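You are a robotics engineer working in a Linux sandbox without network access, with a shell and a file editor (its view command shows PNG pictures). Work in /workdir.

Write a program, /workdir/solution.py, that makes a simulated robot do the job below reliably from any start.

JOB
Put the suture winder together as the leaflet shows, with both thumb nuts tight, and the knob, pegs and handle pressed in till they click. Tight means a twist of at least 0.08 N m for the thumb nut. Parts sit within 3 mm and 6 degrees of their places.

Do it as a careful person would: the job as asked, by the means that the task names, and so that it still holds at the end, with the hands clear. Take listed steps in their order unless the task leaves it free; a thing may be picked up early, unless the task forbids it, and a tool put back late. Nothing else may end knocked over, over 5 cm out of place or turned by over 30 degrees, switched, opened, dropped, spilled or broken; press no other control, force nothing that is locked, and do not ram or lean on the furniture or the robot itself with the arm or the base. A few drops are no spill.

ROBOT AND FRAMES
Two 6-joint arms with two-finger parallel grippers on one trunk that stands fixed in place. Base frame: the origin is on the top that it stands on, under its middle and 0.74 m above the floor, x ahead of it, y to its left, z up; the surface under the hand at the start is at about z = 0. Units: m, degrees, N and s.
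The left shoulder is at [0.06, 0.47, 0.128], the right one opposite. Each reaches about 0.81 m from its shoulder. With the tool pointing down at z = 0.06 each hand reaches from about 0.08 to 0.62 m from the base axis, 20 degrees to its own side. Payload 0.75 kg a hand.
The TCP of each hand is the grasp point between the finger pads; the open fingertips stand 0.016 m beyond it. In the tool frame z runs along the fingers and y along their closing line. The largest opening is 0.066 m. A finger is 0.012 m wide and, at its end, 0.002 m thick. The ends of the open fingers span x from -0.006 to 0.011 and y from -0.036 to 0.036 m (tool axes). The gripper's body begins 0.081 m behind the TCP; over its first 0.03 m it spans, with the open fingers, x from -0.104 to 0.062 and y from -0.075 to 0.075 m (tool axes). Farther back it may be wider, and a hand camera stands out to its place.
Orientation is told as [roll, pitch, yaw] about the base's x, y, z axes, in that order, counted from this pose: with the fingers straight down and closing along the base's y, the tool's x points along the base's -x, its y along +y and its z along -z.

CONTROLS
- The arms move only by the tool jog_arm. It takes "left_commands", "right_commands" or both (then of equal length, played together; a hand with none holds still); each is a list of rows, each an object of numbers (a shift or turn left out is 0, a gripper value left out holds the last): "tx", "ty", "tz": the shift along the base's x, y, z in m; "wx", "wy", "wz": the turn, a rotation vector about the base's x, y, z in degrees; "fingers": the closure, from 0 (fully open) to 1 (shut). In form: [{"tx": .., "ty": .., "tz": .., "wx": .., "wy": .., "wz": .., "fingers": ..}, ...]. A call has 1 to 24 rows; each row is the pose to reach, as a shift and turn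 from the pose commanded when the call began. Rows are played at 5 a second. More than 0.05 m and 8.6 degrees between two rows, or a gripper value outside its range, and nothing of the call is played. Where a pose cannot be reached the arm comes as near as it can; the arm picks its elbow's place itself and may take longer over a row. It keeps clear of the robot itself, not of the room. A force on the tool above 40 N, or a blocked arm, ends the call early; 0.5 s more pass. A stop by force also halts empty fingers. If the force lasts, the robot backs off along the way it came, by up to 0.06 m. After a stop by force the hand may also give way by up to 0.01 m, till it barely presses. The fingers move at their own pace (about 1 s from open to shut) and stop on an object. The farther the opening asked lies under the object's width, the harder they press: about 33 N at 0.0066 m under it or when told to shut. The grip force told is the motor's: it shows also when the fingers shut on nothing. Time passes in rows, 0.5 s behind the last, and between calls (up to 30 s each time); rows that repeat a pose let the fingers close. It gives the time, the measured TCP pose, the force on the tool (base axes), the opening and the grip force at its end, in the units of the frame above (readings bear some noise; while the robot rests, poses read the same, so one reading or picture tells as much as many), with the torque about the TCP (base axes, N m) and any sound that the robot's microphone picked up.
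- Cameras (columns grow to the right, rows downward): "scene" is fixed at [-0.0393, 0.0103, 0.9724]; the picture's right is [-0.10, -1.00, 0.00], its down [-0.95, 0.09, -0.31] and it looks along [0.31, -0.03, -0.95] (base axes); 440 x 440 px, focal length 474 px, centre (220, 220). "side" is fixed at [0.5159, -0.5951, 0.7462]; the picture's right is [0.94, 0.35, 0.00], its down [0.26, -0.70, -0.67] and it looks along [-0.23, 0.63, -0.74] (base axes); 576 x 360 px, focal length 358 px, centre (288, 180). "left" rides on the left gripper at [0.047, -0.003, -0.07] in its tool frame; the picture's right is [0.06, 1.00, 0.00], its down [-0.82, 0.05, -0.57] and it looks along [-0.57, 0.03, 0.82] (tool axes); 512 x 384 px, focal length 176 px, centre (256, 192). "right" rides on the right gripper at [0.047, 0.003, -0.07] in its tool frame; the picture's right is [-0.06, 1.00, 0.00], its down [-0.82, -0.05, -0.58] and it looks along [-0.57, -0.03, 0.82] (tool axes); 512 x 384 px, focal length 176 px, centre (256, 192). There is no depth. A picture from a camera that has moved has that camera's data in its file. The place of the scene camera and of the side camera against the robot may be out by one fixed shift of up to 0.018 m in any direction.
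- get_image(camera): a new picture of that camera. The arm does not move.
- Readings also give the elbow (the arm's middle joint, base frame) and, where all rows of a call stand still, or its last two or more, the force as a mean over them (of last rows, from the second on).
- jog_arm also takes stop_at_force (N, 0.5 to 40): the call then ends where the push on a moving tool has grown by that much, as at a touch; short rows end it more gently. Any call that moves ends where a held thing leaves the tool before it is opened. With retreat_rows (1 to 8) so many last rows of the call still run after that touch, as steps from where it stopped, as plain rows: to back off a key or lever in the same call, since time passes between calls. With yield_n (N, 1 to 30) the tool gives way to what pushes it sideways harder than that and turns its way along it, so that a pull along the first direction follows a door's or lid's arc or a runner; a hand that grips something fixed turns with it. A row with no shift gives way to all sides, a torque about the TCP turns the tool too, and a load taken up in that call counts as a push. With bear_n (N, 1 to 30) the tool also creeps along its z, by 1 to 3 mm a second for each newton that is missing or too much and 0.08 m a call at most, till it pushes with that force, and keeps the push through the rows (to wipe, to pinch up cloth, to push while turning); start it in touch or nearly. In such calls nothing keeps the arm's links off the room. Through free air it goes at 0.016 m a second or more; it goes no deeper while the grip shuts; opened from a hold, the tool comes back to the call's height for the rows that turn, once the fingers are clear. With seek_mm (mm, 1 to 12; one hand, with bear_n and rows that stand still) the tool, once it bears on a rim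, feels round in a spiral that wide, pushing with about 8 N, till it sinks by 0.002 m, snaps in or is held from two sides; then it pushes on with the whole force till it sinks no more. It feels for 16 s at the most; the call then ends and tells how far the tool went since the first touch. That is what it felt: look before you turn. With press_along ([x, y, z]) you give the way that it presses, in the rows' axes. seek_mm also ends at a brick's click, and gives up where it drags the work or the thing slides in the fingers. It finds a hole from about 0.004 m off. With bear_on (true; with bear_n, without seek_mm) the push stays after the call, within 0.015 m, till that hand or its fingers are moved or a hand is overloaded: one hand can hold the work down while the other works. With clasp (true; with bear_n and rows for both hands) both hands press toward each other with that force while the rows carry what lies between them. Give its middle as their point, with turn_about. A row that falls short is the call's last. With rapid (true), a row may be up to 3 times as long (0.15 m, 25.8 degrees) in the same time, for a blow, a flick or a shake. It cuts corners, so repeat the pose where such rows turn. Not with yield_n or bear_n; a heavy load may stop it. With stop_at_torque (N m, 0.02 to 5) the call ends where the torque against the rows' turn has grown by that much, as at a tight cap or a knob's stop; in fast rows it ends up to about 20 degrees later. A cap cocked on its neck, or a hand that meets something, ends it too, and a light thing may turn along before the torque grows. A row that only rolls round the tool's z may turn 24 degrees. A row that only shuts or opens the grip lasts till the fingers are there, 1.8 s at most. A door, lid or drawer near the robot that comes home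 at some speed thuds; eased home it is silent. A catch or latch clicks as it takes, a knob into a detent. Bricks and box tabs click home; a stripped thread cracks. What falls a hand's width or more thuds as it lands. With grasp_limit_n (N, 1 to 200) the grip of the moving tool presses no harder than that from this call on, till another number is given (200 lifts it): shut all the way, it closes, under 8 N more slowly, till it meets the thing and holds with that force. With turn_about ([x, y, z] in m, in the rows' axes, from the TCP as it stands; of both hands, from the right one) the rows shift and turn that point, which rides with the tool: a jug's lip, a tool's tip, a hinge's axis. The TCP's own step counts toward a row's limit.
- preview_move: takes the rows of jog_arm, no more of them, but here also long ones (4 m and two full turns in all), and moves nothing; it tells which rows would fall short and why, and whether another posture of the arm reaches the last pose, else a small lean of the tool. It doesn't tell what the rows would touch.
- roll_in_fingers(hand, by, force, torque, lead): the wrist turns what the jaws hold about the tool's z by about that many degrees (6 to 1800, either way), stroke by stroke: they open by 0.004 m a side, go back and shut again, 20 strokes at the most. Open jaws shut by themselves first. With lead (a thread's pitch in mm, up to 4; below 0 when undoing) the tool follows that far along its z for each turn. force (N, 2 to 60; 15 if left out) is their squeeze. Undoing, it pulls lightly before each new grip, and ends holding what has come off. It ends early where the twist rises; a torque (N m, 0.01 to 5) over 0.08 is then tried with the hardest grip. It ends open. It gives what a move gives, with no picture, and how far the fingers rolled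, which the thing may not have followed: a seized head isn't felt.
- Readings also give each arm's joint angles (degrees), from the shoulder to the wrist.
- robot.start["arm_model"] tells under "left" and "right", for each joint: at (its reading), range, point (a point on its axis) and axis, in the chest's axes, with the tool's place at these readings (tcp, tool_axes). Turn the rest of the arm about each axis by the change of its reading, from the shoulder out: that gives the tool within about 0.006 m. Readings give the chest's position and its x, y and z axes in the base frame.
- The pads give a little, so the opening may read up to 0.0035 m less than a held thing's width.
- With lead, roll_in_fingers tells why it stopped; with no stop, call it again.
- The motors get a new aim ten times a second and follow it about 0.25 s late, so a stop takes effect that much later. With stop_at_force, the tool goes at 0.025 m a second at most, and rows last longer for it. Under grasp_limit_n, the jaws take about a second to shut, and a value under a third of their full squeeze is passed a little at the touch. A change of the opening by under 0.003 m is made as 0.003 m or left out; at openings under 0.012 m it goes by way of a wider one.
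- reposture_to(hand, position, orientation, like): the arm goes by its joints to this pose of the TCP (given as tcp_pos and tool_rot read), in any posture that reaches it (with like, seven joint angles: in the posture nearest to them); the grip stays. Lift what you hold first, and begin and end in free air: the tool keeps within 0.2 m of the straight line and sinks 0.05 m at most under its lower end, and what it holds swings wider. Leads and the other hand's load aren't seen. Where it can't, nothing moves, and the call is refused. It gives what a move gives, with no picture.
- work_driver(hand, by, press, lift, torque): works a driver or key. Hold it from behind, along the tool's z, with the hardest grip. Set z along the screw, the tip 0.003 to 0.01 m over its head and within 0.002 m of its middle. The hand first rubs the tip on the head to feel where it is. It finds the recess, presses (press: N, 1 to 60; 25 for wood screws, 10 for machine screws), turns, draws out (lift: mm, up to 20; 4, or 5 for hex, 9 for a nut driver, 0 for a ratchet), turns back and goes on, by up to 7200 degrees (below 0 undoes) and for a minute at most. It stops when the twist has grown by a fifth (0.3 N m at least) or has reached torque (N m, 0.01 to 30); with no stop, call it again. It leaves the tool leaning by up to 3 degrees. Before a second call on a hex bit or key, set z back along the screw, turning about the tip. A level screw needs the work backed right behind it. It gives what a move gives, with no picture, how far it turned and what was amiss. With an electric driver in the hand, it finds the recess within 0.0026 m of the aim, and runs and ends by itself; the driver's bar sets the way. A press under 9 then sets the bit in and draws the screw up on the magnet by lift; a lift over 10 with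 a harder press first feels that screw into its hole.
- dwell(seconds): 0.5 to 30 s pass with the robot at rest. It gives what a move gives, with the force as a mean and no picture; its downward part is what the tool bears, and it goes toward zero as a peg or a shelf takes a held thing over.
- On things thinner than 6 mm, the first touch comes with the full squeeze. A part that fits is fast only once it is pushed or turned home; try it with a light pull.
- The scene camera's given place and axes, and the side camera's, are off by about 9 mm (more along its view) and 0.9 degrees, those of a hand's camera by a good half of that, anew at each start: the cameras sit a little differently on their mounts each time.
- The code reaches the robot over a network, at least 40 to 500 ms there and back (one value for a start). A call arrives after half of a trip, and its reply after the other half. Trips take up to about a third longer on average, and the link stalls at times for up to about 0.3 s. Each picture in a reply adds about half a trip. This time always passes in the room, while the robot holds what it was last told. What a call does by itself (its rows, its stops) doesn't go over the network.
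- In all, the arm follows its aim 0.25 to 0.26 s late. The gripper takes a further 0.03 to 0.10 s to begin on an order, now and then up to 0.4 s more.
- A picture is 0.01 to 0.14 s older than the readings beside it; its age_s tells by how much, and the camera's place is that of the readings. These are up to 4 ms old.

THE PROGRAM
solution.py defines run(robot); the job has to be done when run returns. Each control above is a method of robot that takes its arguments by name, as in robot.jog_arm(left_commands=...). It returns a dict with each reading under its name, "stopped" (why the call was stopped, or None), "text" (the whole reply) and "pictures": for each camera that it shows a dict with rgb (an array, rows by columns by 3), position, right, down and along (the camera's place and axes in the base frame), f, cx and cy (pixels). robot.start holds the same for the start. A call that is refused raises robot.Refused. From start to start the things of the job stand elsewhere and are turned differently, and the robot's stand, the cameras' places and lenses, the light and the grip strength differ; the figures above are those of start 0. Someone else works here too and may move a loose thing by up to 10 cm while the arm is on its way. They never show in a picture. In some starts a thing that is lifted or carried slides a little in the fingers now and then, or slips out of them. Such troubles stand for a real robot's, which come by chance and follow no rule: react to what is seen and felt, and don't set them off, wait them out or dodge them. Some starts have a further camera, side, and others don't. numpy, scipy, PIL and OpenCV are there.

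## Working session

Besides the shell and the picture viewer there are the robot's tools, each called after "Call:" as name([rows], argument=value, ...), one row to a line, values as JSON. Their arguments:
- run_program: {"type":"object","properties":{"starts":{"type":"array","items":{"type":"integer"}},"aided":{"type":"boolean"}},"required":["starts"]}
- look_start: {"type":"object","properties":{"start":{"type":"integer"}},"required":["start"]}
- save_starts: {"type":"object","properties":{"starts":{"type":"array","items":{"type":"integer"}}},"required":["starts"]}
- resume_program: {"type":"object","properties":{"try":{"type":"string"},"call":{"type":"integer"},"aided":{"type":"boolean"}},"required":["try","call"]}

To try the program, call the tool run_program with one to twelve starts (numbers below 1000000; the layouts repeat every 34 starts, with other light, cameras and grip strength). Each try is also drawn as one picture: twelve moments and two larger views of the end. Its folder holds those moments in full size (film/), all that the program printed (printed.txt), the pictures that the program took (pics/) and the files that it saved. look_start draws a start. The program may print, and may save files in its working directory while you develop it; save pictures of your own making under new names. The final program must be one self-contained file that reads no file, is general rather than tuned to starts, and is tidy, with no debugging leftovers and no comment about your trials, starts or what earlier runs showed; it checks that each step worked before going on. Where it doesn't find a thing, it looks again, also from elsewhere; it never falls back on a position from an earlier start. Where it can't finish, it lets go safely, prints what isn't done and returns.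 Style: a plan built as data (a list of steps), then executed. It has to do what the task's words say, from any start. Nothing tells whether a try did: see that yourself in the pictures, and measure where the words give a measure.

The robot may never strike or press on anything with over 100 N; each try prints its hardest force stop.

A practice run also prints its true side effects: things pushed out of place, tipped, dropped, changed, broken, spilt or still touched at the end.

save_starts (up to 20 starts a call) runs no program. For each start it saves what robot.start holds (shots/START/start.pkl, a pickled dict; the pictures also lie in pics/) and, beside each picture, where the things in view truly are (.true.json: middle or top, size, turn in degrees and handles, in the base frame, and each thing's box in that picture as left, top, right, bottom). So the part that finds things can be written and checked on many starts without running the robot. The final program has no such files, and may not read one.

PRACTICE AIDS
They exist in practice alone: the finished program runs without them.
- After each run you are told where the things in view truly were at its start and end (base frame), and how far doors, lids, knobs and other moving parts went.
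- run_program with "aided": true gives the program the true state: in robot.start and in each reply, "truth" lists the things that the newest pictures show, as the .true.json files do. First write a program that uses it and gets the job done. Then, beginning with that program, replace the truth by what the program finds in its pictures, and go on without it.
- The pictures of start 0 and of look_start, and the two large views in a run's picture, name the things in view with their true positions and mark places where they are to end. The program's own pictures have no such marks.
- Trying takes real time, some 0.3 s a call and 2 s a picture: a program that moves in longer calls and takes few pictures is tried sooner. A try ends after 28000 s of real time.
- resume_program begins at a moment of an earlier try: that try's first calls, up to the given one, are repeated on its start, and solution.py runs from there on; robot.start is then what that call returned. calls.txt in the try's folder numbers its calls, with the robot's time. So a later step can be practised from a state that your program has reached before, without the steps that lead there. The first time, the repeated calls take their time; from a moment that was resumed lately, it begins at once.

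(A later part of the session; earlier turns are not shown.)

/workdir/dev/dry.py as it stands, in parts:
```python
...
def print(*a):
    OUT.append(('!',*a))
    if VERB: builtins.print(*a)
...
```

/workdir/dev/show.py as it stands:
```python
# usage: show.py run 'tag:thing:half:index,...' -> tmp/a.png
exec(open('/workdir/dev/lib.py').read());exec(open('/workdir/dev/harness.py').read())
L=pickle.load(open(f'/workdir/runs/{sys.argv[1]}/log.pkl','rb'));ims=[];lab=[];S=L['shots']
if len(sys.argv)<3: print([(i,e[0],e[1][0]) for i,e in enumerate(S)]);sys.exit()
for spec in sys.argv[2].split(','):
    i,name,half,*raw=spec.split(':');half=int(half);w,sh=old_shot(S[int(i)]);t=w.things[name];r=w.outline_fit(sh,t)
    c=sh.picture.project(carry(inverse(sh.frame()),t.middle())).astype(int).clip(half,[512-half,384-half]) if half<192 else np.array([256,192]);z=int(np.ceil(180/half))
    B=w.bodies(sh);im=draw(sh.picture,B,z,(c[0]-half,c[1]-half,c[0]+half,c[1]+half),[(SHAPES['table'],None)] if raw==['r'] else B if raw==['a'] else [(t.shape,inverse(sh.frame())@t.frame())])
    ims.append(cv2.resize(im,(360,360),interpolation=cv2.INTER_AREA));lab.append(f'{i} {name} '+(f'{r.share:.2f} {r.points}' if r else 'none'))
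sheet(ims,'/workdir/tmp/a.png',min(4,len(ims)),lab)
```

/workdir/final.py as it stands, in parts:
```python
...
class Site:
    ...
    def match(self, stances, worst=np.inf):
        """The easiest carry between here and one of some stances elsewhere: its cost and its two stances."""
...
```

```bash
cd /workdir && cat src/c_vision.py src/a2_paint.py
```

```text
# ---------------------------------------------------------------- pictures and edges in them

EDGE_NOISE = 0.3


def hue(rgb):
    """Log brightness and two log colour ratios: the ratios hardly change in a shadow."""
    logs = np.log(np.maximum(rgb, 0) + 10.0)
    return np.stack([logs.mean(-1), logs[..., 0] - logs[..., 1], logs[..., 2] - logs[..., 1]], -1)


def misfit(hues, paint):
    """Squared distance, in spreads, of hues from what a paint looks like."""
    return np.square((hues - PAINT_MEAN[paint]) / PAINT_SPREAD[paint]).sum(-1)


def gleaming_misfit(hues, paint):
    """The misfit, allowing for brass that mirrors the light."""
    return np.minimum(misfit(hues, paint), np.where(paint == PAINT["brass"], misfit(hues, PAINT["glare"]) + 2, np.inf))


DISTINCT = misfit(PAINT_MEAN[:, None], np.arange(len(PAINTS))) > 1
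DISTINCT = DISTINCT | DISTINCT.T
DISTINCT[PAINT["mask"]] = DISTINCT[:, PAINT["mask"]] = False


class Picture:
    def __init__(self, data):
        self.rgb = np.asarray(data["rgb"], np.float32)
        self.f, self.centre = float(data["f"]), np.array([data["cx"], data["cy"]]) - 0.5
        self.size = np.array(self.rgb.shape[1::-1])
        axes = np.array([data["right"], data["down"], data["along"]]).T
        self.told = pose(data["position"], Rotation.from_matrix(axes).as_matrix())
        self.smooth = cv2.GaussianBlur(self.rgb, (0, 0), 0.6)

    def balance(self, gains):
        self.smooth = self.smooth * np.float32(gains)

    def project(self, points):
        return points[..., :2] / np.maximum(points[..., 2:], 1e-3) * self.f + self.centre

    def rays(self, pixels):
        flat = (np.asarray(pixels, float) - self.centre) / self.f
        return np.concatenate([flat, np.ones_like(flat[..., :1])], -1)

    def inside(self, pixels, margin):
        return ((pixels > margin) & (pixels < self.size - 1 - margin)).all(-1)

    def colours(self, pixels):
        pixels = pixels.astype(np.float32)
        return cv2.remap(self.smooth, pixels[..., 0], pixels[..., 1], cv2.INTER_CUBIC,
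                         borderMode=cv2.BORDER_REPLICATE)


def cast(bodies, rays):
    """Depth and paint seen along rays; bodies are (shape, pose in the camera's frame)."""
    depth, paint = np.full(len(rays), np.inf), np.full(len(rays), PAINT["any"])
    lengths = np.linalg.norm(rays, axis=1)
    for shape, frame in bodies:
        middle = carry(frame, shape.middle)
        near = np.flatnonzero((np.linalg.norm(np.cross(rays, middle), axis=1) < shape.radius * lengths))
        if len(near):
            found, colour = shape.hit(inverse(frame)[:3, 3], rays[near] @ frame[:3, :3])
            first = found < depth[near]
            depth[near[first]], paint[near[first]] = found[first], colour[first]
    return depth, paint


class Outline:
    """Points on a body's visible edges between two paints, with the picture's edges found near each."""

    CLEAR = 1.8

    def __init__(self, picture, shape, frame, bodies, reach, spacing=3.0):
        self.picture = picture
        self.key = shape.sample(inverse(frame)[:3, 3], spacing / picture.f)
        self.points, tangents = shape.points(*self.key)
        seen = carry(frame, self.points)
        self.pixels = picture.project(seen)
        tangents = tangents / np.linalg.norm(tangents, axis=1, keepdims=True)
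        run = picture.project(seen + 1e-4 * tangents @ frame[:3, :3].T) - self.pixels
        self.normals = run[:, ::-1] * [1, -1] / (np.linalg.norm(run, axis=1, keepdims=True) + 1e-12)
        self.sides = np.zeros((len(seen), 2), int)
        self.keep((seen[:, 2] > 0.015) & picture.inside(self.pixels, 4))
        for offset in (0.15, self.CLEAR):
            probes = self.pixels[:, None] + np.array([-offset, offset])[:, None] * self.normals[:, None]
            depth, paint = (a.reshape(-1, 2) for a in cast(bodies, picture.rays(probes).reshape(-1, 3)))
            if offset < 1:
                own = shape.edges[self.key[0], 1:2] == paint
                gap = depth - carry(frame, self.points)[:, 2:]
                self.sides = paint
                self.keep(DISTINCT[tuple(paint.T)] & (own & (abs(gap) < 3 * MM)).any(1) & (gap > -3 * MM).all(1))
            else:
                self.keep((paint == self.sides).all(1))
        self.found = self.search(reach) if len(self.points) else np.zeros((0, 3))

    def keep(self, chosen):
        self.key = tuple(part[chosen] for part in self.key)
        self.points, self.pixels = self.points[chosen], self.pixels[chosen]
        self.normals, self.sides = self.normals[chosen], self.sides[chosen]

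    def search(self, reach):
        """Offsets along each normal of up to three edges with the right colours on both sides."""
        steps = np.arange(-np.ceil(reach) - 3, np.ceil(reach) + 3.1, 0.5)
        line = self.pixels[:, None] + steps[:, None] * self.normals[:, None]
        beside = 0.8 * self.normals[:, None, ::-1] * [1, -1]
        profile = sum(self.picture.colours(line + k * beside) for k in (-1, 0, 1)) / 3
        before, after = profile[:, :-8], profile[:, 8:]
        jump = np.linalg.norm(after - before, axis=2)
        slope = np.linalg.norm(profile[:, 5:-3] - profile[:, 3:-5], axis=2)
        first, second = self.sides[:, :1], self.sides[:, 1:]
        a, b = hue(before), hue(after)
        misfits = np.array([gleaming_misfit(a, first), gleaming_misfit(b, second)])
        swapped = gleaming_misfit(a, second) + gleaming_misfit(b, first) - misfits.sum(0)
        good = (misfits.max(0) < 22) & (swapped > 2) & (jump > 0.1 * np.linalg.norm(before + after + 60, axis=2) / 2)
        left, middle, right = slope[:, :-2], slope[:, 1:-1], slope[:, 2:]
        score = np.where((middle > left) & (middle >= right) & good[:, 1:-1] & (middle > 0.2 * jump[:, 1:-1]),
                         middle * np.minimum(swapped[:, 1:-1], 30), 0)
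        place = steps[5:-5] + 0.25 * (left - right) / np.minimum(left - 2 * middle + right, -1e-6)
        best = np.argsort(-score, axis=1)[:, :3]
        score, place = np.take_along_axis(score, best, 1), np.take_along_axis(place, best, 1)
        return np.where(score > 0.3 * score[:, :1] + 1e-9, place, 1e3)

    def offsets(self, frame):
        """How far along its normal each point lies, with the body at frame, from where it was sampled."""
        return ((self.picture.project(carry(frame, self.points)) - self.pixels) * self.normals).sum(1)

    def errors(self, offsets):
        gaps = offsets[:, None] - self.found
        return np.take_along_axis(gaps, abs(gaps).argmin(1)[:, None], 1)[:, 0]



    def slopes(self, frame):
        """Change of each offset with a nudge of the frame."""
        seen = carry(frame, self.points)
        push = np.c_[self.normals, -(self.normals * seen[:, :2]).sum(1) / seen[:, 2]] * self.picture.f / seen[:, 2:]
        return np.c_[push, np.cross(seen - frame[:3, 3], push)]

    def weights(self):
        """Points on one edge share their error, so a long edge counts for less than its points."""
        return self.sharpness() / (1 + np.bincount(self.key[0])[self.key[0]] / 6) / EDGE_NOISE ** 2

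    def sharpness(self):
        """Steel and glossy sides mirror what is around them, so their edges say little."""
        return np.where(np.isin(self.sides, (PAINT["steel"], PAINT["gloss"])).any(1), 0.08, 1)


@dataclass
class Fit:
    frame: np.ndarray
    information: np.ndarray
    pull: np.ndarray
    points: int
    share: float
    plain_share: float


def fit(picture, shape, expected, covariance, others):
    """The pose near the expected one (camera axes) at which the shape's outline lies on the picture's edges."""
    values, vectors = np.linalg.eigh(covariance)
    spread = vectors * np.sqrt(values.clip(1e-14))
    guesses = np.random.default_rng(0).normal(size=(200, 6)) * np.linspace(0, 1.6, 200)[:, None]
    depth = max(norm(carry(expected, shape.middle)) - 0.5 * shape.radius, 0.06)
    blur = (norm(spread[:3]) + norm(spread[3:]) * (shape.radius + norm(shape.middle))) * picture.f / depth
    reach, step, frame = float(np.clip(1.5 * blur, 3, 30)), np.zeros(6), expected
    for attempt in range(6):
        outline = Outline(picture, shape, frame, others + [(shape, frame)], reach)
        if len(outline.points) < 8:
            return Fit(expected, np.zeros((6, 6)), np.zeros(6), 0, 0, 0)
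        slopes, weights = outline.slopes(frame) @ spread, outline.weights()

        def errors_at(steps):
            gaps = ((steps - step) @ slopes.T)[..., None] - outline.found
            return np.take_along_axis(gaps, abs(gaps).argmin(-1)[..., None], -1)[..., 0]

        def costs_at(steps, scale):
            return (weights * (1 - 1 / (1 + (errors_at(steps) / scale) ** 2))).sum(1) * 0.5 + (steps ** 2).sum(1)

        steps = guesses[np.argsort(costs_at(guesses, reach / 4))[:10]] if attempt == 0 else step[None]
        for scale in np.geomspace(max(reach / 3, 1), 0.6, 7):
            errors = errors_at(steps)
            trust = weights / (1 + (errors / scale) ** 2) ** 2
            normal = slopes.T @ (trust[..., None] * slopes) + np.eye(6)
            steps = steps - np.linalg.solve(normal, ((trust * errors) @ slopes + steps)[..., None])[..., 0]
        best = costs_at(steps, 0.7).argmin()
        errors, trust, moved = errors_at(steps)[best], trust[best], abs(slopes @ (steps[best] - step)).max()
        step = steps[best]
        frame = nudged(expected, spread @ step)
        if reach <= 3 and moved < 1.5:
            break
        reach = float(np.clip(moved / 2, 3, max(3, reach * 0.7)))
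    slopes = outline.slopes(frame)
    information = slopes.T @ (trust[:, None] * slopes)
    pull = information @ spread @ step - slopes.T @ (trust * errors)
    close = abs(errors) < 0.8
    return Fit(frame, information, pull, len(errors), np.average(close, weights=outline.sharpness()), close.mean())


# ---------------------------------------------------------------- paints

# Mean and spread of (log brightness, log red/green, log blue/green), with the table's colour as the reference.
TABLE_COLOUR = np.array([140.0, 172.0, 155.0])
PAINTS = {
    "any": ((4.9, -0.05, 0.0), (0.5, 0.5, 0.5)),
    "mask": ((3.7, -0.04, -0.03), (0.4, 0.1, 0.1)),
    "finger": ((3.7, -0.06, -0.04), (0.33, 0.08, 0.08)),
    "table": ((4.9, -0.19, -0.1), (0.33, 0.05, 0.05)),
    "blue": ((4.35, -0.15, 0.3), (0.3, 0.07, 0.09)),
    "navy": ((3.95, -0.22, 0.35), (0.35, 0.09, 0.1)),
    "white": ((5.1, 0.0, -0.01), (0.3, 0.045, 0.05)),
    "gloss": ((5.0, -0.06, -0.03), (0.35, 0.1, 0.1)),
    "paper": ((5.0, 0.0, -0.02), (0.35, 0.05, 0.06)),
    "red": ((4.25, 0.88, -0.12), (0.35, 0.2, 0.11)),
    "brass": ((4.25, 0.18, -0.9), (0.33, 0.12, 0.24)),
    "glare": ((5.4, 0.04, -0.35), (0.2, 0.07, 0.25)),
    "yellow": ((4.25, 0.0, -1.15), (0.42, 0.07, 0.28)),
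    "wood": ((4.65, 0.22, -0.33), (0.33, 0.06, 0.08)),
    "black": ((3.85, -0.02, -0.04), (0.38, 0.1, 0.13)),
    "steel": ((4.7, -0.03, -0.07), (0.42, 0.13, 0.16)),
    "print": ((4.75, -0.02, -0.05), (0.3, 0.07, 0.07)),
    "white hole": ((4.1, 0.02, -0.03), (0.4, 0.06, 0.07)),
    "red hole": ((3.1, 0.95, -0.05), (0.35, 0.22, 0.12)),
    "brass hole": ((3.4, 0.08, -0.92), (0.27, 0.13, 0.2)),
    "wood hole": ((3.6, 0.28, -0.42), (0.42, 0.09, 0.12)),
    "navy hole": ((3.3, -0.2, 0.2), (0.4, 0.12, 0.18)),
}
PAINT = {name: number for number, name in enumerate(PAINTS)}
PAINT_MEAN, PAINT_SPREAD = np.array(list(PAINTS.values())).swapaxes(0, 1)
```

```bash
cd /workdir && python3 dev/show.py 037_start42 '114:second peg:70:r,115:second peg:70:r,116:second peg:70:r,117:second peg:70:r,114:second peg:70,115:second peg:70,116:second peg:70,117:second peg:70' 2>&1 | tail -3
```

```text
(no output)
```

View /workdir/tmp/a.png

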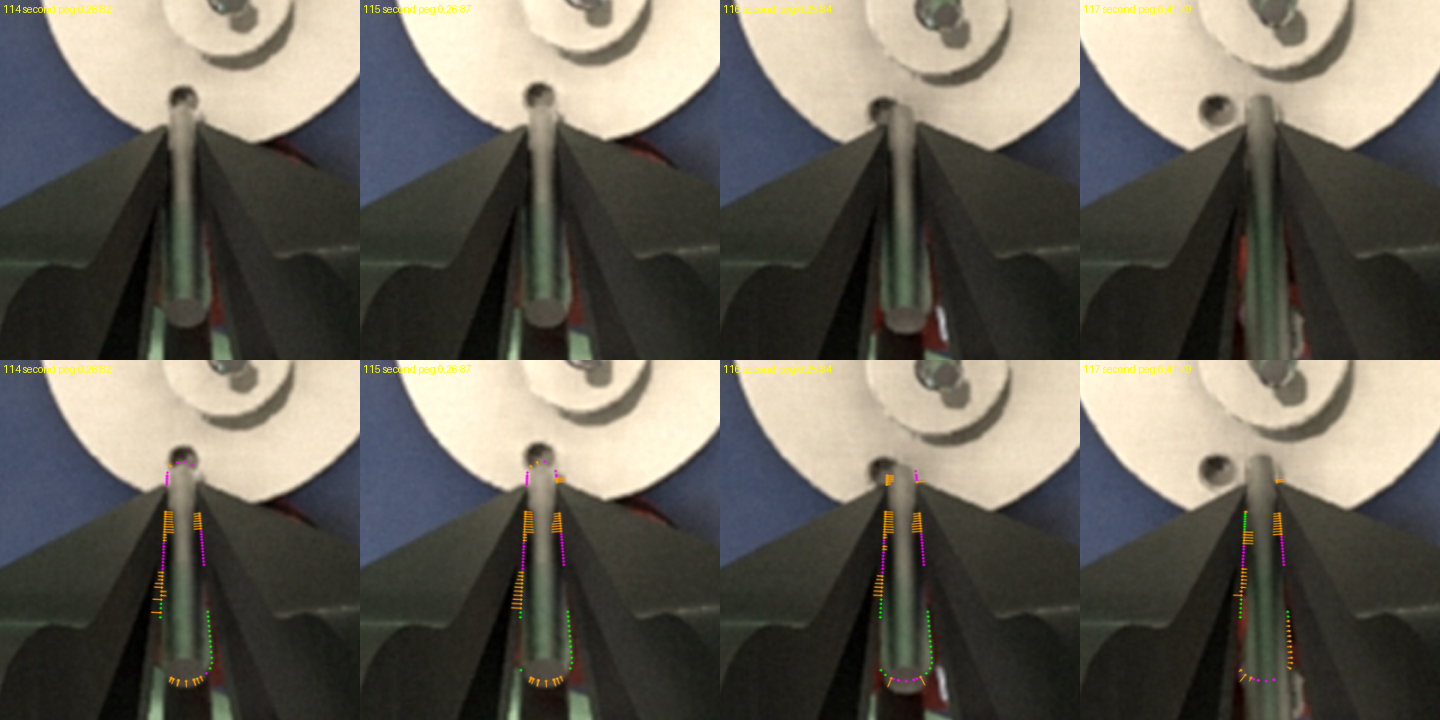

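```bash
cd /workdir && ls runs/034_start42/ runs/034_start42/pics | head -30 | tr '\n' ' '; ls runs/034_start42/pics | wc -l; grep -n "snap" runs/034_start42/calls.txt | cut -c1-200; cat tools/pics.py; tail -150 runs/034_start42/calls.txt | head -5 | cut -c1-250
```

```text
runs/034_start42/: calls.txt film film.png pics printed.txt solution.py  runs/034_start42/pics: 000_left.json 000_left.png 000_right.json 000_right.png 000_scene.json 000_scene.png 000_side.json 000_side.png 006_left.json 006_left.png 008_left.json 008_left.png 011_left.json 011_left.png 015_left.json 015_left.png 017_left.json 017_left.png 021_right.json 021_right.png 024_right.json 266
import sys
from PIL import Image, ImageDraw
run=sys.argv[1]; ids=sys.argv[2].split(','); cols=int(sys.argv[3]) if len(sys.argv)>3 else 4
crop=tuple(map(int,sys.argv[4].split(','))) if len(sys.argv)>4 else (96,0,416,260)
sc=float(sys.argv[5]) if len(sys.argv)>5 else 1
import glob
w,h=int((crop[2]-crop[0])*sc),int((crop[3]-crop[1])*sc)
S=Image.new('RGB',(cols*w,-(-len(ids)//cols)*h))
    f=glob.glob(f'runs/{run}/pics/{int(i):03d}_*.png')[0]
    im=Image.open(f).convert('RGB').crop(crop).resize((w,h),Image.LANCZOS); ImageDraw.Draw(im).text((3,3),i,fill='yellow')
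    S.paste(im,(k%cols*w,k//cols*h))
S.save('tmp/a.png')
437 820.3 s get_image
438 822.2 s jog_arm
439 822.5 s get_image
440 824.1 s jog_arm
441 825.2 s jog_arm
```

```bash
cd /workdir && ls runs/034_start42/pics/*.png | sed 's/.*\///; s/.png//' | tail -45 | tr '\n' ' '; echo; sed -n 395,470p runs/034_start42/calls.txt | awk '{printf "%s:%s ", $1, substr($4,1,3)}'
```

```text
461_right 463_right 465_right 468_right 470_right 474_right 477_right 483_right 486_right 488_right 492_right 495_right 497_right 506_right 510_right 513_right 516_right 518_right 520_right 522_right 526_right 529_right 531_right 541_right 544_right 548_right 550_right 552_right 554_right 556_right 560_right 562_right 564_right 583_right 585_right 587_right 589_right 602_right 604_right 608_right 610_right 621_right 623_right 626_right 628_right 
395:jog 396:jog 397:jog 398:jog 399:jog 400:jog 401:jog 402:jog 403:jog 404:jog 405:jog 406:rep 407:rep 408:jog 409:jog 410:jog 411:jog 412:jog 413:jog 414:get 415:jog 416:get 417:jog 418:get 419:jog 420:get 421:jog 422:get 423:jog 424:jog 425:jog 426:get 427:jog 428:jog 429:get 430:jog 431:jog 432:jog 433:jog 434:jog 435:get 436:jog 437:get 438:jog 439:get 440:jog 441:jog 442:jog 443:get 444:jog 445:jog 446:get 447:jog 448:get 449:jog 450:jog 451:jog 452:jog 453:jog 454:jog 455:jog 456:jog 457:get 458:jog 459:jog 460:jog 461:get 462:jog 463:jog 464:get 465:jog 466:get 467:jog 468:get 469:jog 470:get 
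```

```bash
cd /workdir && python3 tools/pics.py 034_start42 483,486,488,492,495,497,506,510,513,516,518,520,522,526,529,531,541,544 6 186,110,326,290 1.8
```

```text
(no output)
```

View /workdir/tmp/a.png

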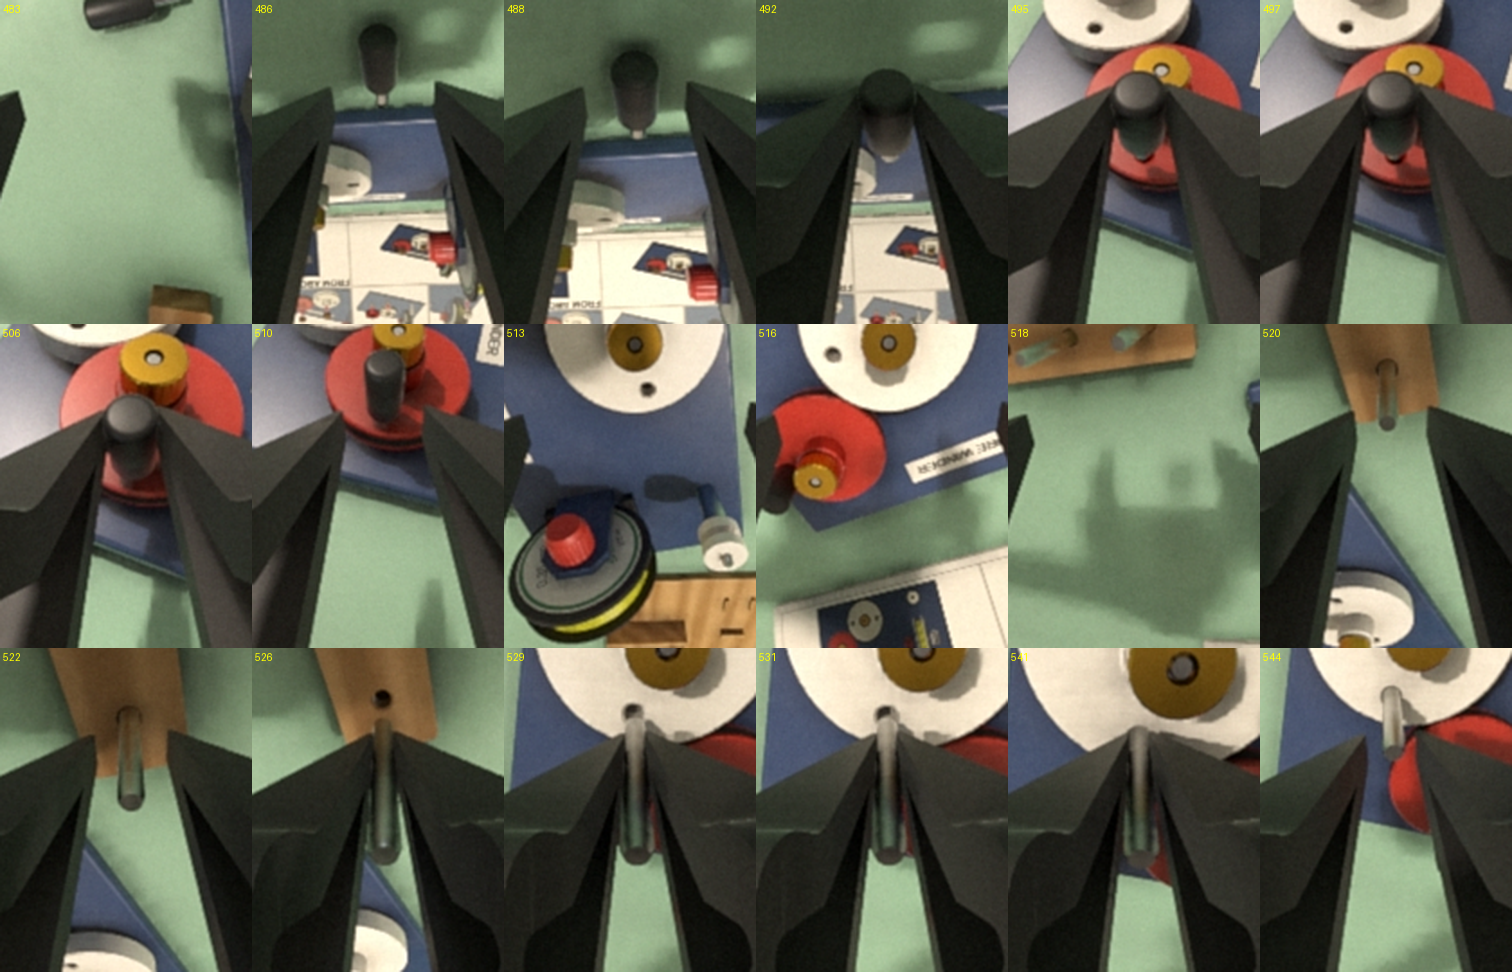

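```bash
cd /workdir && python3 tools/pics.py 034_start42 554,556,560,562,564,583,585,587,589,602,604,608 6 186,110,326,340 1.8; sed -n 556,600p runs/034_start42/calls.txt | awk '{printf "%s:%s:%s ", $1, $2,substr($4,1,3)}'
```

```text
556:1014.8:jog 557:1015.0:get 558:1016.5:jog 559:1017.9:jog 560:1019.5:jog 561:1020.8:jog 562:1022.3:jog 563:1023.9:jog 564:1025.1:jog 565:1028.2:jog 566:1033.7:jog 567:1036.0:jog 568:1036.2:get 569:1040.4:jog 570:1040.6:get 571:1044.4:jog 572:1047.3:jog 573:1047.6:get 574:1049.2:jog 575:1049.4:get 576:1051.0:jog 577:1052.5:jog 578:1054.1:jog 579:1055.7:jog 580:1057.2:jog 581:1058.8:jog 582:1059.9:jog 583:1063.0:jog 584:1068.4:jog 585:1075.8:jog 586:1078.8:jog 
```

View /workdir/tmp/a.png

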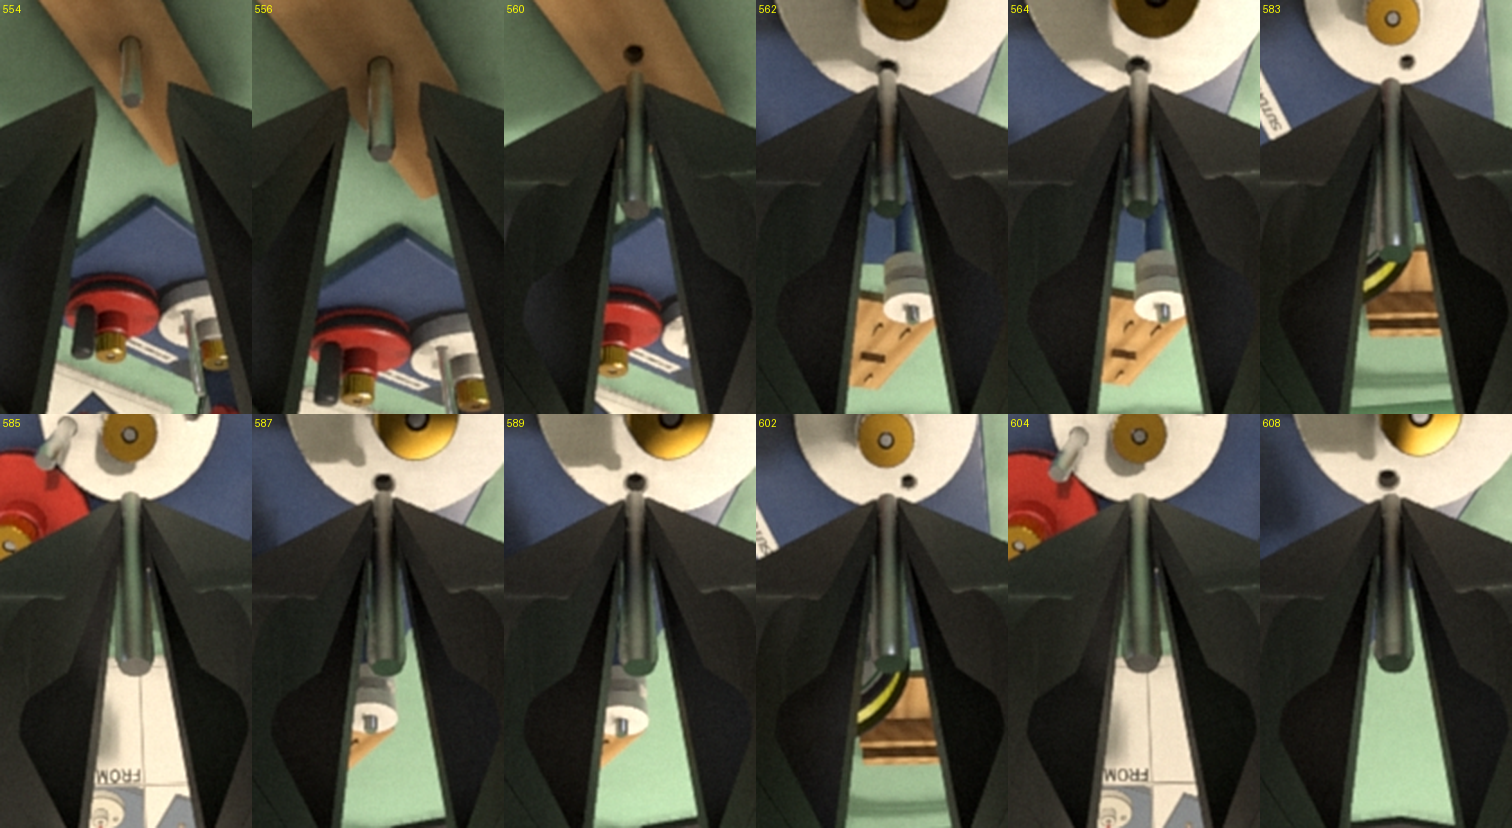

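```bash
cd /workdir && cat > tmp/feedstat.py <<'E'
import glob,re,sys
for f in sorted(glob.glob('/workdir/runs/%s_*/dev.txt'%sys.argv[1])):
    cur=None;out=[]
    for l in open(f):
        if l.startswith('=='):
            if cur and out: print(f.split('/')[-2][:12],cur[:9],' '.join(out)[:int(sys.argv[2]) if len(sys.argv)>2 else 150])
            m=re.match(r'== mount (handle|first peg|second peg)',l);cur=m and m.group(1);out=[]
        elif cur:
            m=re.match(r'\s+(feed|press|seek).*short (\S+) off (\S+) F \[(.*)\]',l)
            if m: out.append('%s%s/%d'%(m.group(1)[0],m.group(2),float(m.group(4).split()[-1])))
            elif l.startswith('Mishap'): out.append('MISHAP')
            elif l.startswith('fault'): out.append('FAULT')
            elif l.startswith('   peck'): out.append('|')
            elif 'square up' in l: out.append('sq'+l.split()[-1])
    if cur and out: print(f.split('/')[-2][:12],cur[:9],' '.join(out)[:int(sys.argv[2]) if len(sys.argv)>2 else 150])
E
python3 tmp/feedstat.py '03[13]' 120 | cut -c4-
```

```text
_start10 handle f6.4/4 f1.2/4 p0.0/7 p-0.3/11 p-0.5/13 p-1.4/16 sq0.67
_start10 first peg f5.3/5 f2.1/12 p0.9/9 p-1.2/7 sq0.27
_start10 second pe f7.4/1 f5.5/8 f3.2/14 f3.1/1 f2.2/13 p2.3/7 p0.4/9 p-1.9/10 sq1.94
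_start13 handle f9.7/8 f9.6/10 f9.5/10 f9.7/10 f9.6/11 s1.4/0 p1.4/8 p1.1/12 p0.9/15 p0.5/17 p0.2/19 p-1.6/22 p-2.6/25 p-3.6/28 p-4.5/30
_start13 first peg f6.1/5 f4.9/9 f3.7/12 p0.5/8 sq1.83
_start13 second pe f8.2/6 f6.8/8 f5.1/7 f4.6/8 f3.6/12 p3.4/9 p3.0/12 p0.4/7 p-1.0/11 sq0.35
_start16 handle f5.2/4 f0.5/4 p-0.5/8 p-0.9/11 p-1.1/13 p-2.2/18 sq-6.55
_start16 first peg f7.3/4 f4.4/9 f2.3/14 p0.2/9 p-1.8/17 sq1.5
_start16 second pe f7.5/6 f5.5/8 f3.6/10 f3.1/9 f2.4/12 p2.0/12 p0.3/9 p-1.0/10 sq3.55
_start18 handle f8.1/5 f0.4/3 p-0.2/10 p-0.4/10 p-1.7/12 sq-3.24
_start18 first peg f7.7/5 f5.0/8 f4.1/6 f3.1/9 p2.6/8 p2.3/9 p1.8/11 p-2.3/10 sq-0.23
_start18 second pe MISHAP MISHAP MISHAP MISHAP MISHAP
_start19 handle f5.5/2 f-0.5/4 p-0.9/9 p-1.0/13 p-2.0/16 sq-1.31
_start19 first peg f9.0/8 f5.4/7 f2.8/9 f2.8/8 f2.7/5 p1.7/11 p1.0/14 p-2.6/6 sq-1.76
_start19 second pe MISHAP MISHAP f8.7/5 f6.6/7 f4.5/6 f4.0/8 f3.5/9 p3.3/9 p-0.0/8 p-2.0/10 sq-1.1
_start20 handle f7.7/2 f2.0/5 p0.3/7 p0.0/12 p-1.2/14 sq2.28
_start20 first peg f7.6/6 f5.8/8 f4.2/8 f3.2/11 f3.0/10 p2.3/10 p0.5/10 p-2.4/11 sq-2.1
_start20 second pe f8.1/5 f5.8/8 f3.8/8 f2.8/7 f2.7/7 f2.6/11 p2.3/11 p0.3/9 p-2.1/8 sq-0.89
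_start21 handle f2.6/3 f-0.8/4 p-1.5/8 p-1.8/12 p-2.9/14 sq-1.15
_start21 first peg f7.4/5 f5.6/6 f4.6/6 f3.7/10 p2.9/9 p1.0/9 p-0.5/8 sq-1.2
_start21 second pe f7.8/-1 f3.6/9 f3.2/10 p2.2/8 p-1.1/8 sq-3.21
_start22 handle f10.2/6 f10.1/11 f10.1/11 f10.0/12 s0.6/0 p0.7/9 p0.1/13 p-0.6/14 sq9.58
_start22 first peg f6.6/7 f3.5/7 f3.5/8 f3.4/10 p3.0/12 p0.6/5 p-1.4/16 sq-1.0
_start22 second pe f9.0/5 f6.8/8 f5.1/7 f4.2/10 p3.4/11 p2.9/13 p0.5/9 p-1.2/18 sq-1.32
_start24 handle f7.3/5 f4.6/3 f2.6/4 f2.6/1 f1.3/4 p0.9/7 p0.6/10 p-0.4/12 sq-2.76
_start24 first peg f8.4/3 f5.5/6 f4.5/6 f3.6/10 p3.3/9 p2.7/12 p1.2/8 p-1.6/8 sq2.69
_start24 second pe f8.4/5 f7.1/6 f4.2/-2 f3.6/5 f3.6/8 p3.5/8 p3.3/11 p-0.5/8 sq-0.28
_start25 handle f6.7/4 f3.1/4 f1.3/4 p0.4/7 p-0.2/10 p-0.6/14 p-1.1/16 sq2.04
_start25 first peg f8.1/4 f5.8/3 f3.5/8 f2.0/10 p2.0/10 p0.6/4 p-0.3/8 p-2.4/9 sq3.96
_start25 second pe f4.8/7 f3.7/9 f3.4/8 f2.9/9 p2.4/9 p2.2/11 p-2.2/5 sq0.62
_start27 handle f5.3/4 f0.6/5 p0.2/10 p0.1/12 p-0.0/14 p-1.0/16 sq-3.67
_start27 first peg f6.9/6 f5.7/10 f3.9/8 f2.1/12 p0.6/5 p-1.2/9 sq0.43
_start27 second pe f8.2/6 f6.1/8 f4.2/9 f3.4/10 p3.2/10 p3.0/12 p0.2/7 p-1.5/13 sq0.26
_start8 handle f7.5/4 f3.0/4 f-0.4/3 p-1.0/9 p-1.1/11 p-1.4/14 p-1.9/16 sq-3.92
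_start8 first peg f8.1/3 f4.4/6 f2.6/11 f2.6/1 f2.0/12 p-0.4/7 p-1.8/8 sq2.13
_start8 second pe f7.4/3 f6.3/4 f3.0/11 f2.9/9 p2.8/11 p0.5/9 p-0.8/10 sq0.64
_start29 handle f9.5/4 f9.1/6 f8.9/9 f8.6/10 f8.4/11 s-0.3/0 p-0.4/7 p-0.9/10 p-1.0/13 p-1.3/14 p-2.3/16 sq-0.82
_start29 first peg f7.7/5 f4.4/8 f3.0/11 f2.8/8 f2.6/11 p2.4/10 p2.2/13 p-2.0/8 sq1.92
_start29 second pe f9.0/1 f6.6/5 f1.9/13 p-0.3/9 p-2.1/6 sq0.41
_start34 handle f7.7/6 f3.3/6 f1.5/5 p0.2/8 p0.1/9 p-0.2/12 p-0.9/14 sq-3.84
_start34 first peg f7.8/5 f5.2/9 f4.3/11 p4.0/7 p1.3/9 p-0.9/13 sq0.88
_start34 second pe f8.5/6 f6.6/5 f3.8/8 f3.6/7 f2.6/11 p2.4/8 p1.8/14 p-1.1/9 sq-1.28
_start35 handle f7.9/6 f7.8/8 f1.6/4 p-1.0/5 p-1.7/9 p-2.2/14 p-2.9/14 sq-1.42
_start35 first peg f7.9/5 f6.8/7 f4.8/8 f4.6/8 f4.0/10 p3.7/10 p1.0/7 p-0.8/7 sq-1.26
_start35 second pe f7.9/8 f7.5/9 f5.8/10 p4.3/11 p3.3/9 p3.0/17 p2.8/11 p2.9/19 p1.0/16 p-1.3/21 sq2.26
_start38 handle f5.0/3 f0.9/5 p-0.4/8 p-0.7/10 p-0.9/13 p-1.8/17 sq-0.84
_start38 first peg f8.3/4 f7.1/8 f4.4/9 f4.0/5 f3.6/7 p0.3/0 p-1.9/14 sq-1.48
_start38 second pe f7.1/7 f4.0/6 f3.7/9 f3.5/9 p3.2/8 p0.6/8 p-0.7/8 sq-1.46
_start39 handle f10.2/7 f10.1/10 f10.1/9 f10.0/12 s-0.1/-1 p-0.8/11 p-0.8/15 p-1.8/14 sq-8.33
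_start39 first peg f8.8/6 f5.3/8 f1.6/8 p0.7/10 sq-1.5
_start39 second pe f7.4/8 f6.2/7 f4.3/10 f4.1/9 f2.4/13 p1.6/6 p-1.2/9 sq2.52
_start40 handle f8.9/7 f8.5/9 f8.3/10 f8.2/10 f0.9/5 p0.0/8 p-0.3/12 p-0.8/14 sq5.87
_start40 first peg f7.6/6 f5.4/8 f4.6/9 p3.9/9 p2.6/14 p-0.8/7 sq-2.99
_start40 second pe f7.1/7 f4.7/8 f3.9/10 p3.4/11 p1.1/7 p-0.5/9 sq-0.15
_start41 handle f8.1/6 f6.6/9 f1.3/4 p-0.8/7 p-1.2/11 p-1.6/13 p-2.5/16 sq2.7
_start41 first peg f5.8/2 f3.7/9 f3.4/10 p2.4/13 p0.3/8 p-1.9/17 sq1.97
_start41 second pe f9.9/5 f9.4/11 f9.5/3 f9.2/5 f9.2/5 s8.4/-1 MISHAP f6.4/-2 f4.1/6 f2.7/7 f2.6/7 f2.4/7 p2.4/5 p1.7/7 p-1.1/9 p-2.9/9 sq6
_start42 handle MISHAP MISHAP MISHAP MISHAP MISHAP
_start42 first peg MISHAP MISHAP MISHAP MISHAP MISHAP
_start42 second pe MISHAP f8.9/6 f9.0/8 f9.1/8 f9.0/10 f9.0/11 s9.0/-2 MISHAP MISHAP MISHAP MISHAP
_start43 handle f3.5/4 f0.4/4 p0.1/7 p-0.1/10 p-0.4/14 p-1.2/17 sq-0.89
_start43 first peg f7.7/6 f7.0/7 f4.9/8 f3.3/13 f3.2/11 p3.3/6 p0.9/8 p-1.2/13 sq-0.31
_start43 second pe f8.8/4 f7.1/7 f5.5/6 f4.4/8 f2.7/12 f2.4/9 p2.4/6 p0.1/8 p-2.3/14 sq0.44
_start52 handle f8.4/5 f5.0/4 f1.2/4 p0.1/8 p-0.4/11 p-1.1/13 p-1.6/16 sq3.37
_start52 first peg f13.9/0 f8.0/1 f4.4/7 f4.1/2 f1.8/11 p1.5/13 p1.3/13 p0.8/14 p-2.9/12 sq-0.47
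_start52 second pe f7.4/5 f3.9/7 f2.4/10 p2.2/10 p1.9/11 p-1.8/9 sq1.09
_start55 handle f7.5/3 f3.7/3 f0.8/5 p0.3/7 p0.2/9 p-0.0/14 p-0.8/14 sq-0.99
_start55 first peg f6.8/7 f4.2/10 f2.7/13 f2.7/4 f2.8/6 p1.2/8 p-0.9/10 sq-0.82
_start55 second pe f6.2/5 f4.0/8 f4.0/2 f2.7/13 p2.7/10 p1.3/10 p-0.4/9 sq-1.9
_start60 handle f6.5/2 f1.4/4 p-0.7/7 p-1.2/11 p-1.3/14 p-2.3/15 sq8.95
_start60 first peg f7.4/1 f6.4/9 f4.9/12 p4.6/11 p1.9/6 p0.4/10 sq-1.21
_start60 second pe f6.5/5 f5.6/6 f4.1/8 p2.7/4 p1.8/8 p-1.6/9 sq-2.39
```

```bash
cd /workdir && for r in "031_start13 handle" "031_start22 handle" "033_start29 handle" "033_start39 handle" "033_start40 handle" "033_start41 second" "033_start42 second"; do set -- $r; echo "--- $r"; awk "/^== mount $2/{f=1;next} /^==/{f=0} f" runs/$1/dev.txt | grep -B3 -A1 -m2 "feed" | cut -c1-110 | head -6; done; python3 tmp/feedstat.py '03[67]' 170 | grep handle | cut -c1-200
```

```text
--- 031_start13 handle
   in hand 0.93 [-0.05 -0.07 -0.2  -0.05  1.94  0.16] ['base']
   in hand ((0.76), (0.74)) [-0.51 -0.18  0.62 -0.    0.93  0.  ] ['base', 'rest']
   in hand ((0.71), (0.73)) [-1.11  0.03  1.53 -0.03 -0.39  0.38] ['base', 'rest']
   feed short 9.7 off 1.7 F [-6. -1.  8.] op 14.4 
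   feed short 9.6 off 1.7 F [ 4.  1. 10.] op 14.4 
   feed short 9.5 off 1.7 F [ 4.  1. 10.] op 14.4 
--- 031_start22 handle
   in hand 0.86 [-0.69 -0.39 -1.95  0.36 -0.89  0.46] ['base', 'block']
   in hand 1.0 [-0.6  -0.35 -1.72  0.29 -0.68  0.34] ['base']
   in hand 1.0 [-0.67 -0.31 -1.66  0.25 -0.74  0.24] ['base']
   feed short 10.2 off 2.8 F [2. 1. 6.] op 14.3 
   feed short 10.1 off 2.9 F [ 7. -1. 11.] op 14.3 
   feed short 10.1 off 2.7 F [ 8.  2. 11.] op 14.3 
--- 033_start29 handle
   in hand 0.94 [-0.84 -0.21 -0.56  0.19  0.6  -0.28] ['block']
   in hand 0.97 [-0.3  -0.09 -1.5   0.04  1.35  0.07] ['base', 'rest']
   in hand 1.0 [ 0.56 -0.   -2.57 -0.02  2.07  0.26] ['base', 'rest']
   feed short 9.5 off 0.4 F [-3. -8.  4.] op 14.3 
   feed short 9.1 off 1.5 F [-2. -9.  6.] op 14.3 
   feed short 8.9 off 2.1 F [ 4. -1.  9.] op 14.3 
--- 033_start39 handle
   in hand 1.0 [-0.29 -0.06 -1.37  0.04 -0.47  0.05] ['base']
   in hand 0.96 [-0.26 -0.15 -1.64  0.08 -0.58  0.13] ['base', 'rest']
   in hand 0.91 [-0.1  -0.2  -1.72  0.1  -0.4   0.18] ['base', 'rest']
   feed short 10.2 off 2.1 F [ 0. -3.  7.] op 14.4 
   feed short 10.1 off 2.2 F [ 2. -4. 10.] op 14.4 
   feed short 10.1 off 2.2 F [ 5. -6.  9.] op 14.4 
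--- 033_start40 handle
   in hand 0.89 [-0.08  0.05 -2.54 -0.07 -1.24 -0.1 ] ['base']
   in hand 0.96 [ 0.51  0.16 -3.18 -0.14 -0.67 -0.24] ['base']
   in hand 0.88 [ 0.87  0.26 -3.55 -0.21 -0.34 -0.42] ['base']
   feed short 8.9 off 1.1 F [ 3. -2.  7.] op 14.3 
   feed short 8.5 off 1.4 F [ 2. -3.  9.] op 14.3 
   feed short 8.3 off 1.7 F [ 2. -6. 10.] op 14.3 
--- 033_start41 second
   in hand 0.9 [ 0.69 -0.07  0.01 -0.02 -1.16 -0.01] ['base', 'block']
   in hand ((0.66), (0.65)) [ 0.63 -0.03 -0.23  0.06 -1.16 -0.01] ['base', 'rest']
   in hand ((0.67), (0.67)) [ 0.6   0.02 -0.31 -0.03 -1.31 -0.01] ['base', 'rest']
   feed short 6.6 off 0.2 F [-1.  0.  7.] op 20.7 
   feed short 6.6 off 0.2 F [ 1.  2. 17.] op 20.7 
   seated? [6.48 0.18] 0.84
--- 033_start42 second
   in hand ((0.16), (0.22)) [-3.33 -0.   -1.9   0.   -0.   -0.  ] ['base', 'block']
   in hand ((0.15), (0.12)) [-3.33 -0.   -1.9   0.   -0.   -0.  ] ['base']
   in hand ((0.22), (0.18)) [-3.33 -0.   -1.9   0.   -0.   -0.  ] ['base']
   feed short 8.9 off 9.3 F [-0.  1.  6.] op 5.6 
   feed short 9.0 off 4.3 F [-1. -4.  8.] op 5.6 
   feed short 9.1 off 3.7 F [ 0. -1.  8.] op 5.6 
036_start1 handle p4.2/9 p4.1/13 p4.0/15 p4.0/19 p3.8/22 p3.6/25 s-5.4/-1 MISHAP f7.8/5 f3.8/4 f-1.0/2 p-1.9/7 p-2.2/12 p-3.2/13 sq-2.65
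036_start2 handle p5.7/8 p5.6/12 p5.6/13 p5.4/19 p5.3/16 p4.8/20 s-6.5/-2 sq-5.03
036_start3 handle p6.6/10 p6.4/11 p6.4/16 p6.3/18 p6.2/21 p6.0/23 s-12.3/-1 MISHAP f6.7/2 f0.8/3 f-0.1/6 p-0.6/9 p-1.3/13 p-1.4/12 p-2.0/18 p-2.0/19 p-2.1/21 s-2.1/1 sq-12.77
036_start42 handle p6.6/11 p6.5/16 p6.6/16 p6.6/18 p6.6/21 p6.5/24 s-4.0/0 sq-8.04
036_start7 handle p5.3/9 p5.2/12 p5.2/17 p5.1/18 p5.1/21 p5.1/22 s-5.1/-1 sq3.97
036_start8 handle p6.3/9 p6.2/12 p6.2/15 p6.2/17 p6.3/20 p6.3/23 s-34.5/0 MISHAP f7.0/4 f1.4/4 f-2.0/4 p-9.6/2 s-14.9/2 MISHAP f6.5/2 f-0.0/3 p-4.0/7 p-4.1/14 p-4.2/17 p-4.4/22 p-5.4/22 s-
037_start1 handle MISHAP MISHAP MISHAP MISHAP MISHAP FAULT s-6.9/0 p-7.0/9 MISHAP f6.7/4 f0.1/4 p-0.8/10 p-1.2/11 p-2.1/16 sq9.63
037_start2 handle FAULT s1.5/-1 MISHAP f6.8/4 f4.9/10 f4.6/13 s-1.0/-1 p-1.2/10 p-1.7/13 p-2.5/14 p-3.1/14 p-6.4/15 MISHAP f9.3/7 f9.3/11 f9.2/13 f9.1/13 f9.0/14 s-11.2/0 MISHAP f5.2/3 f0.
037_start3 handle FAULT s-5.8/-2 sq-5.65
037_start42 handle f6.7/5 f2.2/3 f1.1/5 f0.9/8 f0.7/10 FAULT p3.2/11 p3.2/13 p2.9/15 p2.2/19 sq-1.85
037_start7 handle f5.5/3 f-0.7/4 FAULT p1.3/8 p1.1/11 p0.9/15 p-0.4/17 sq4.67
037_start8 handle FAULT s-4.3/-3 sq-4.21
```

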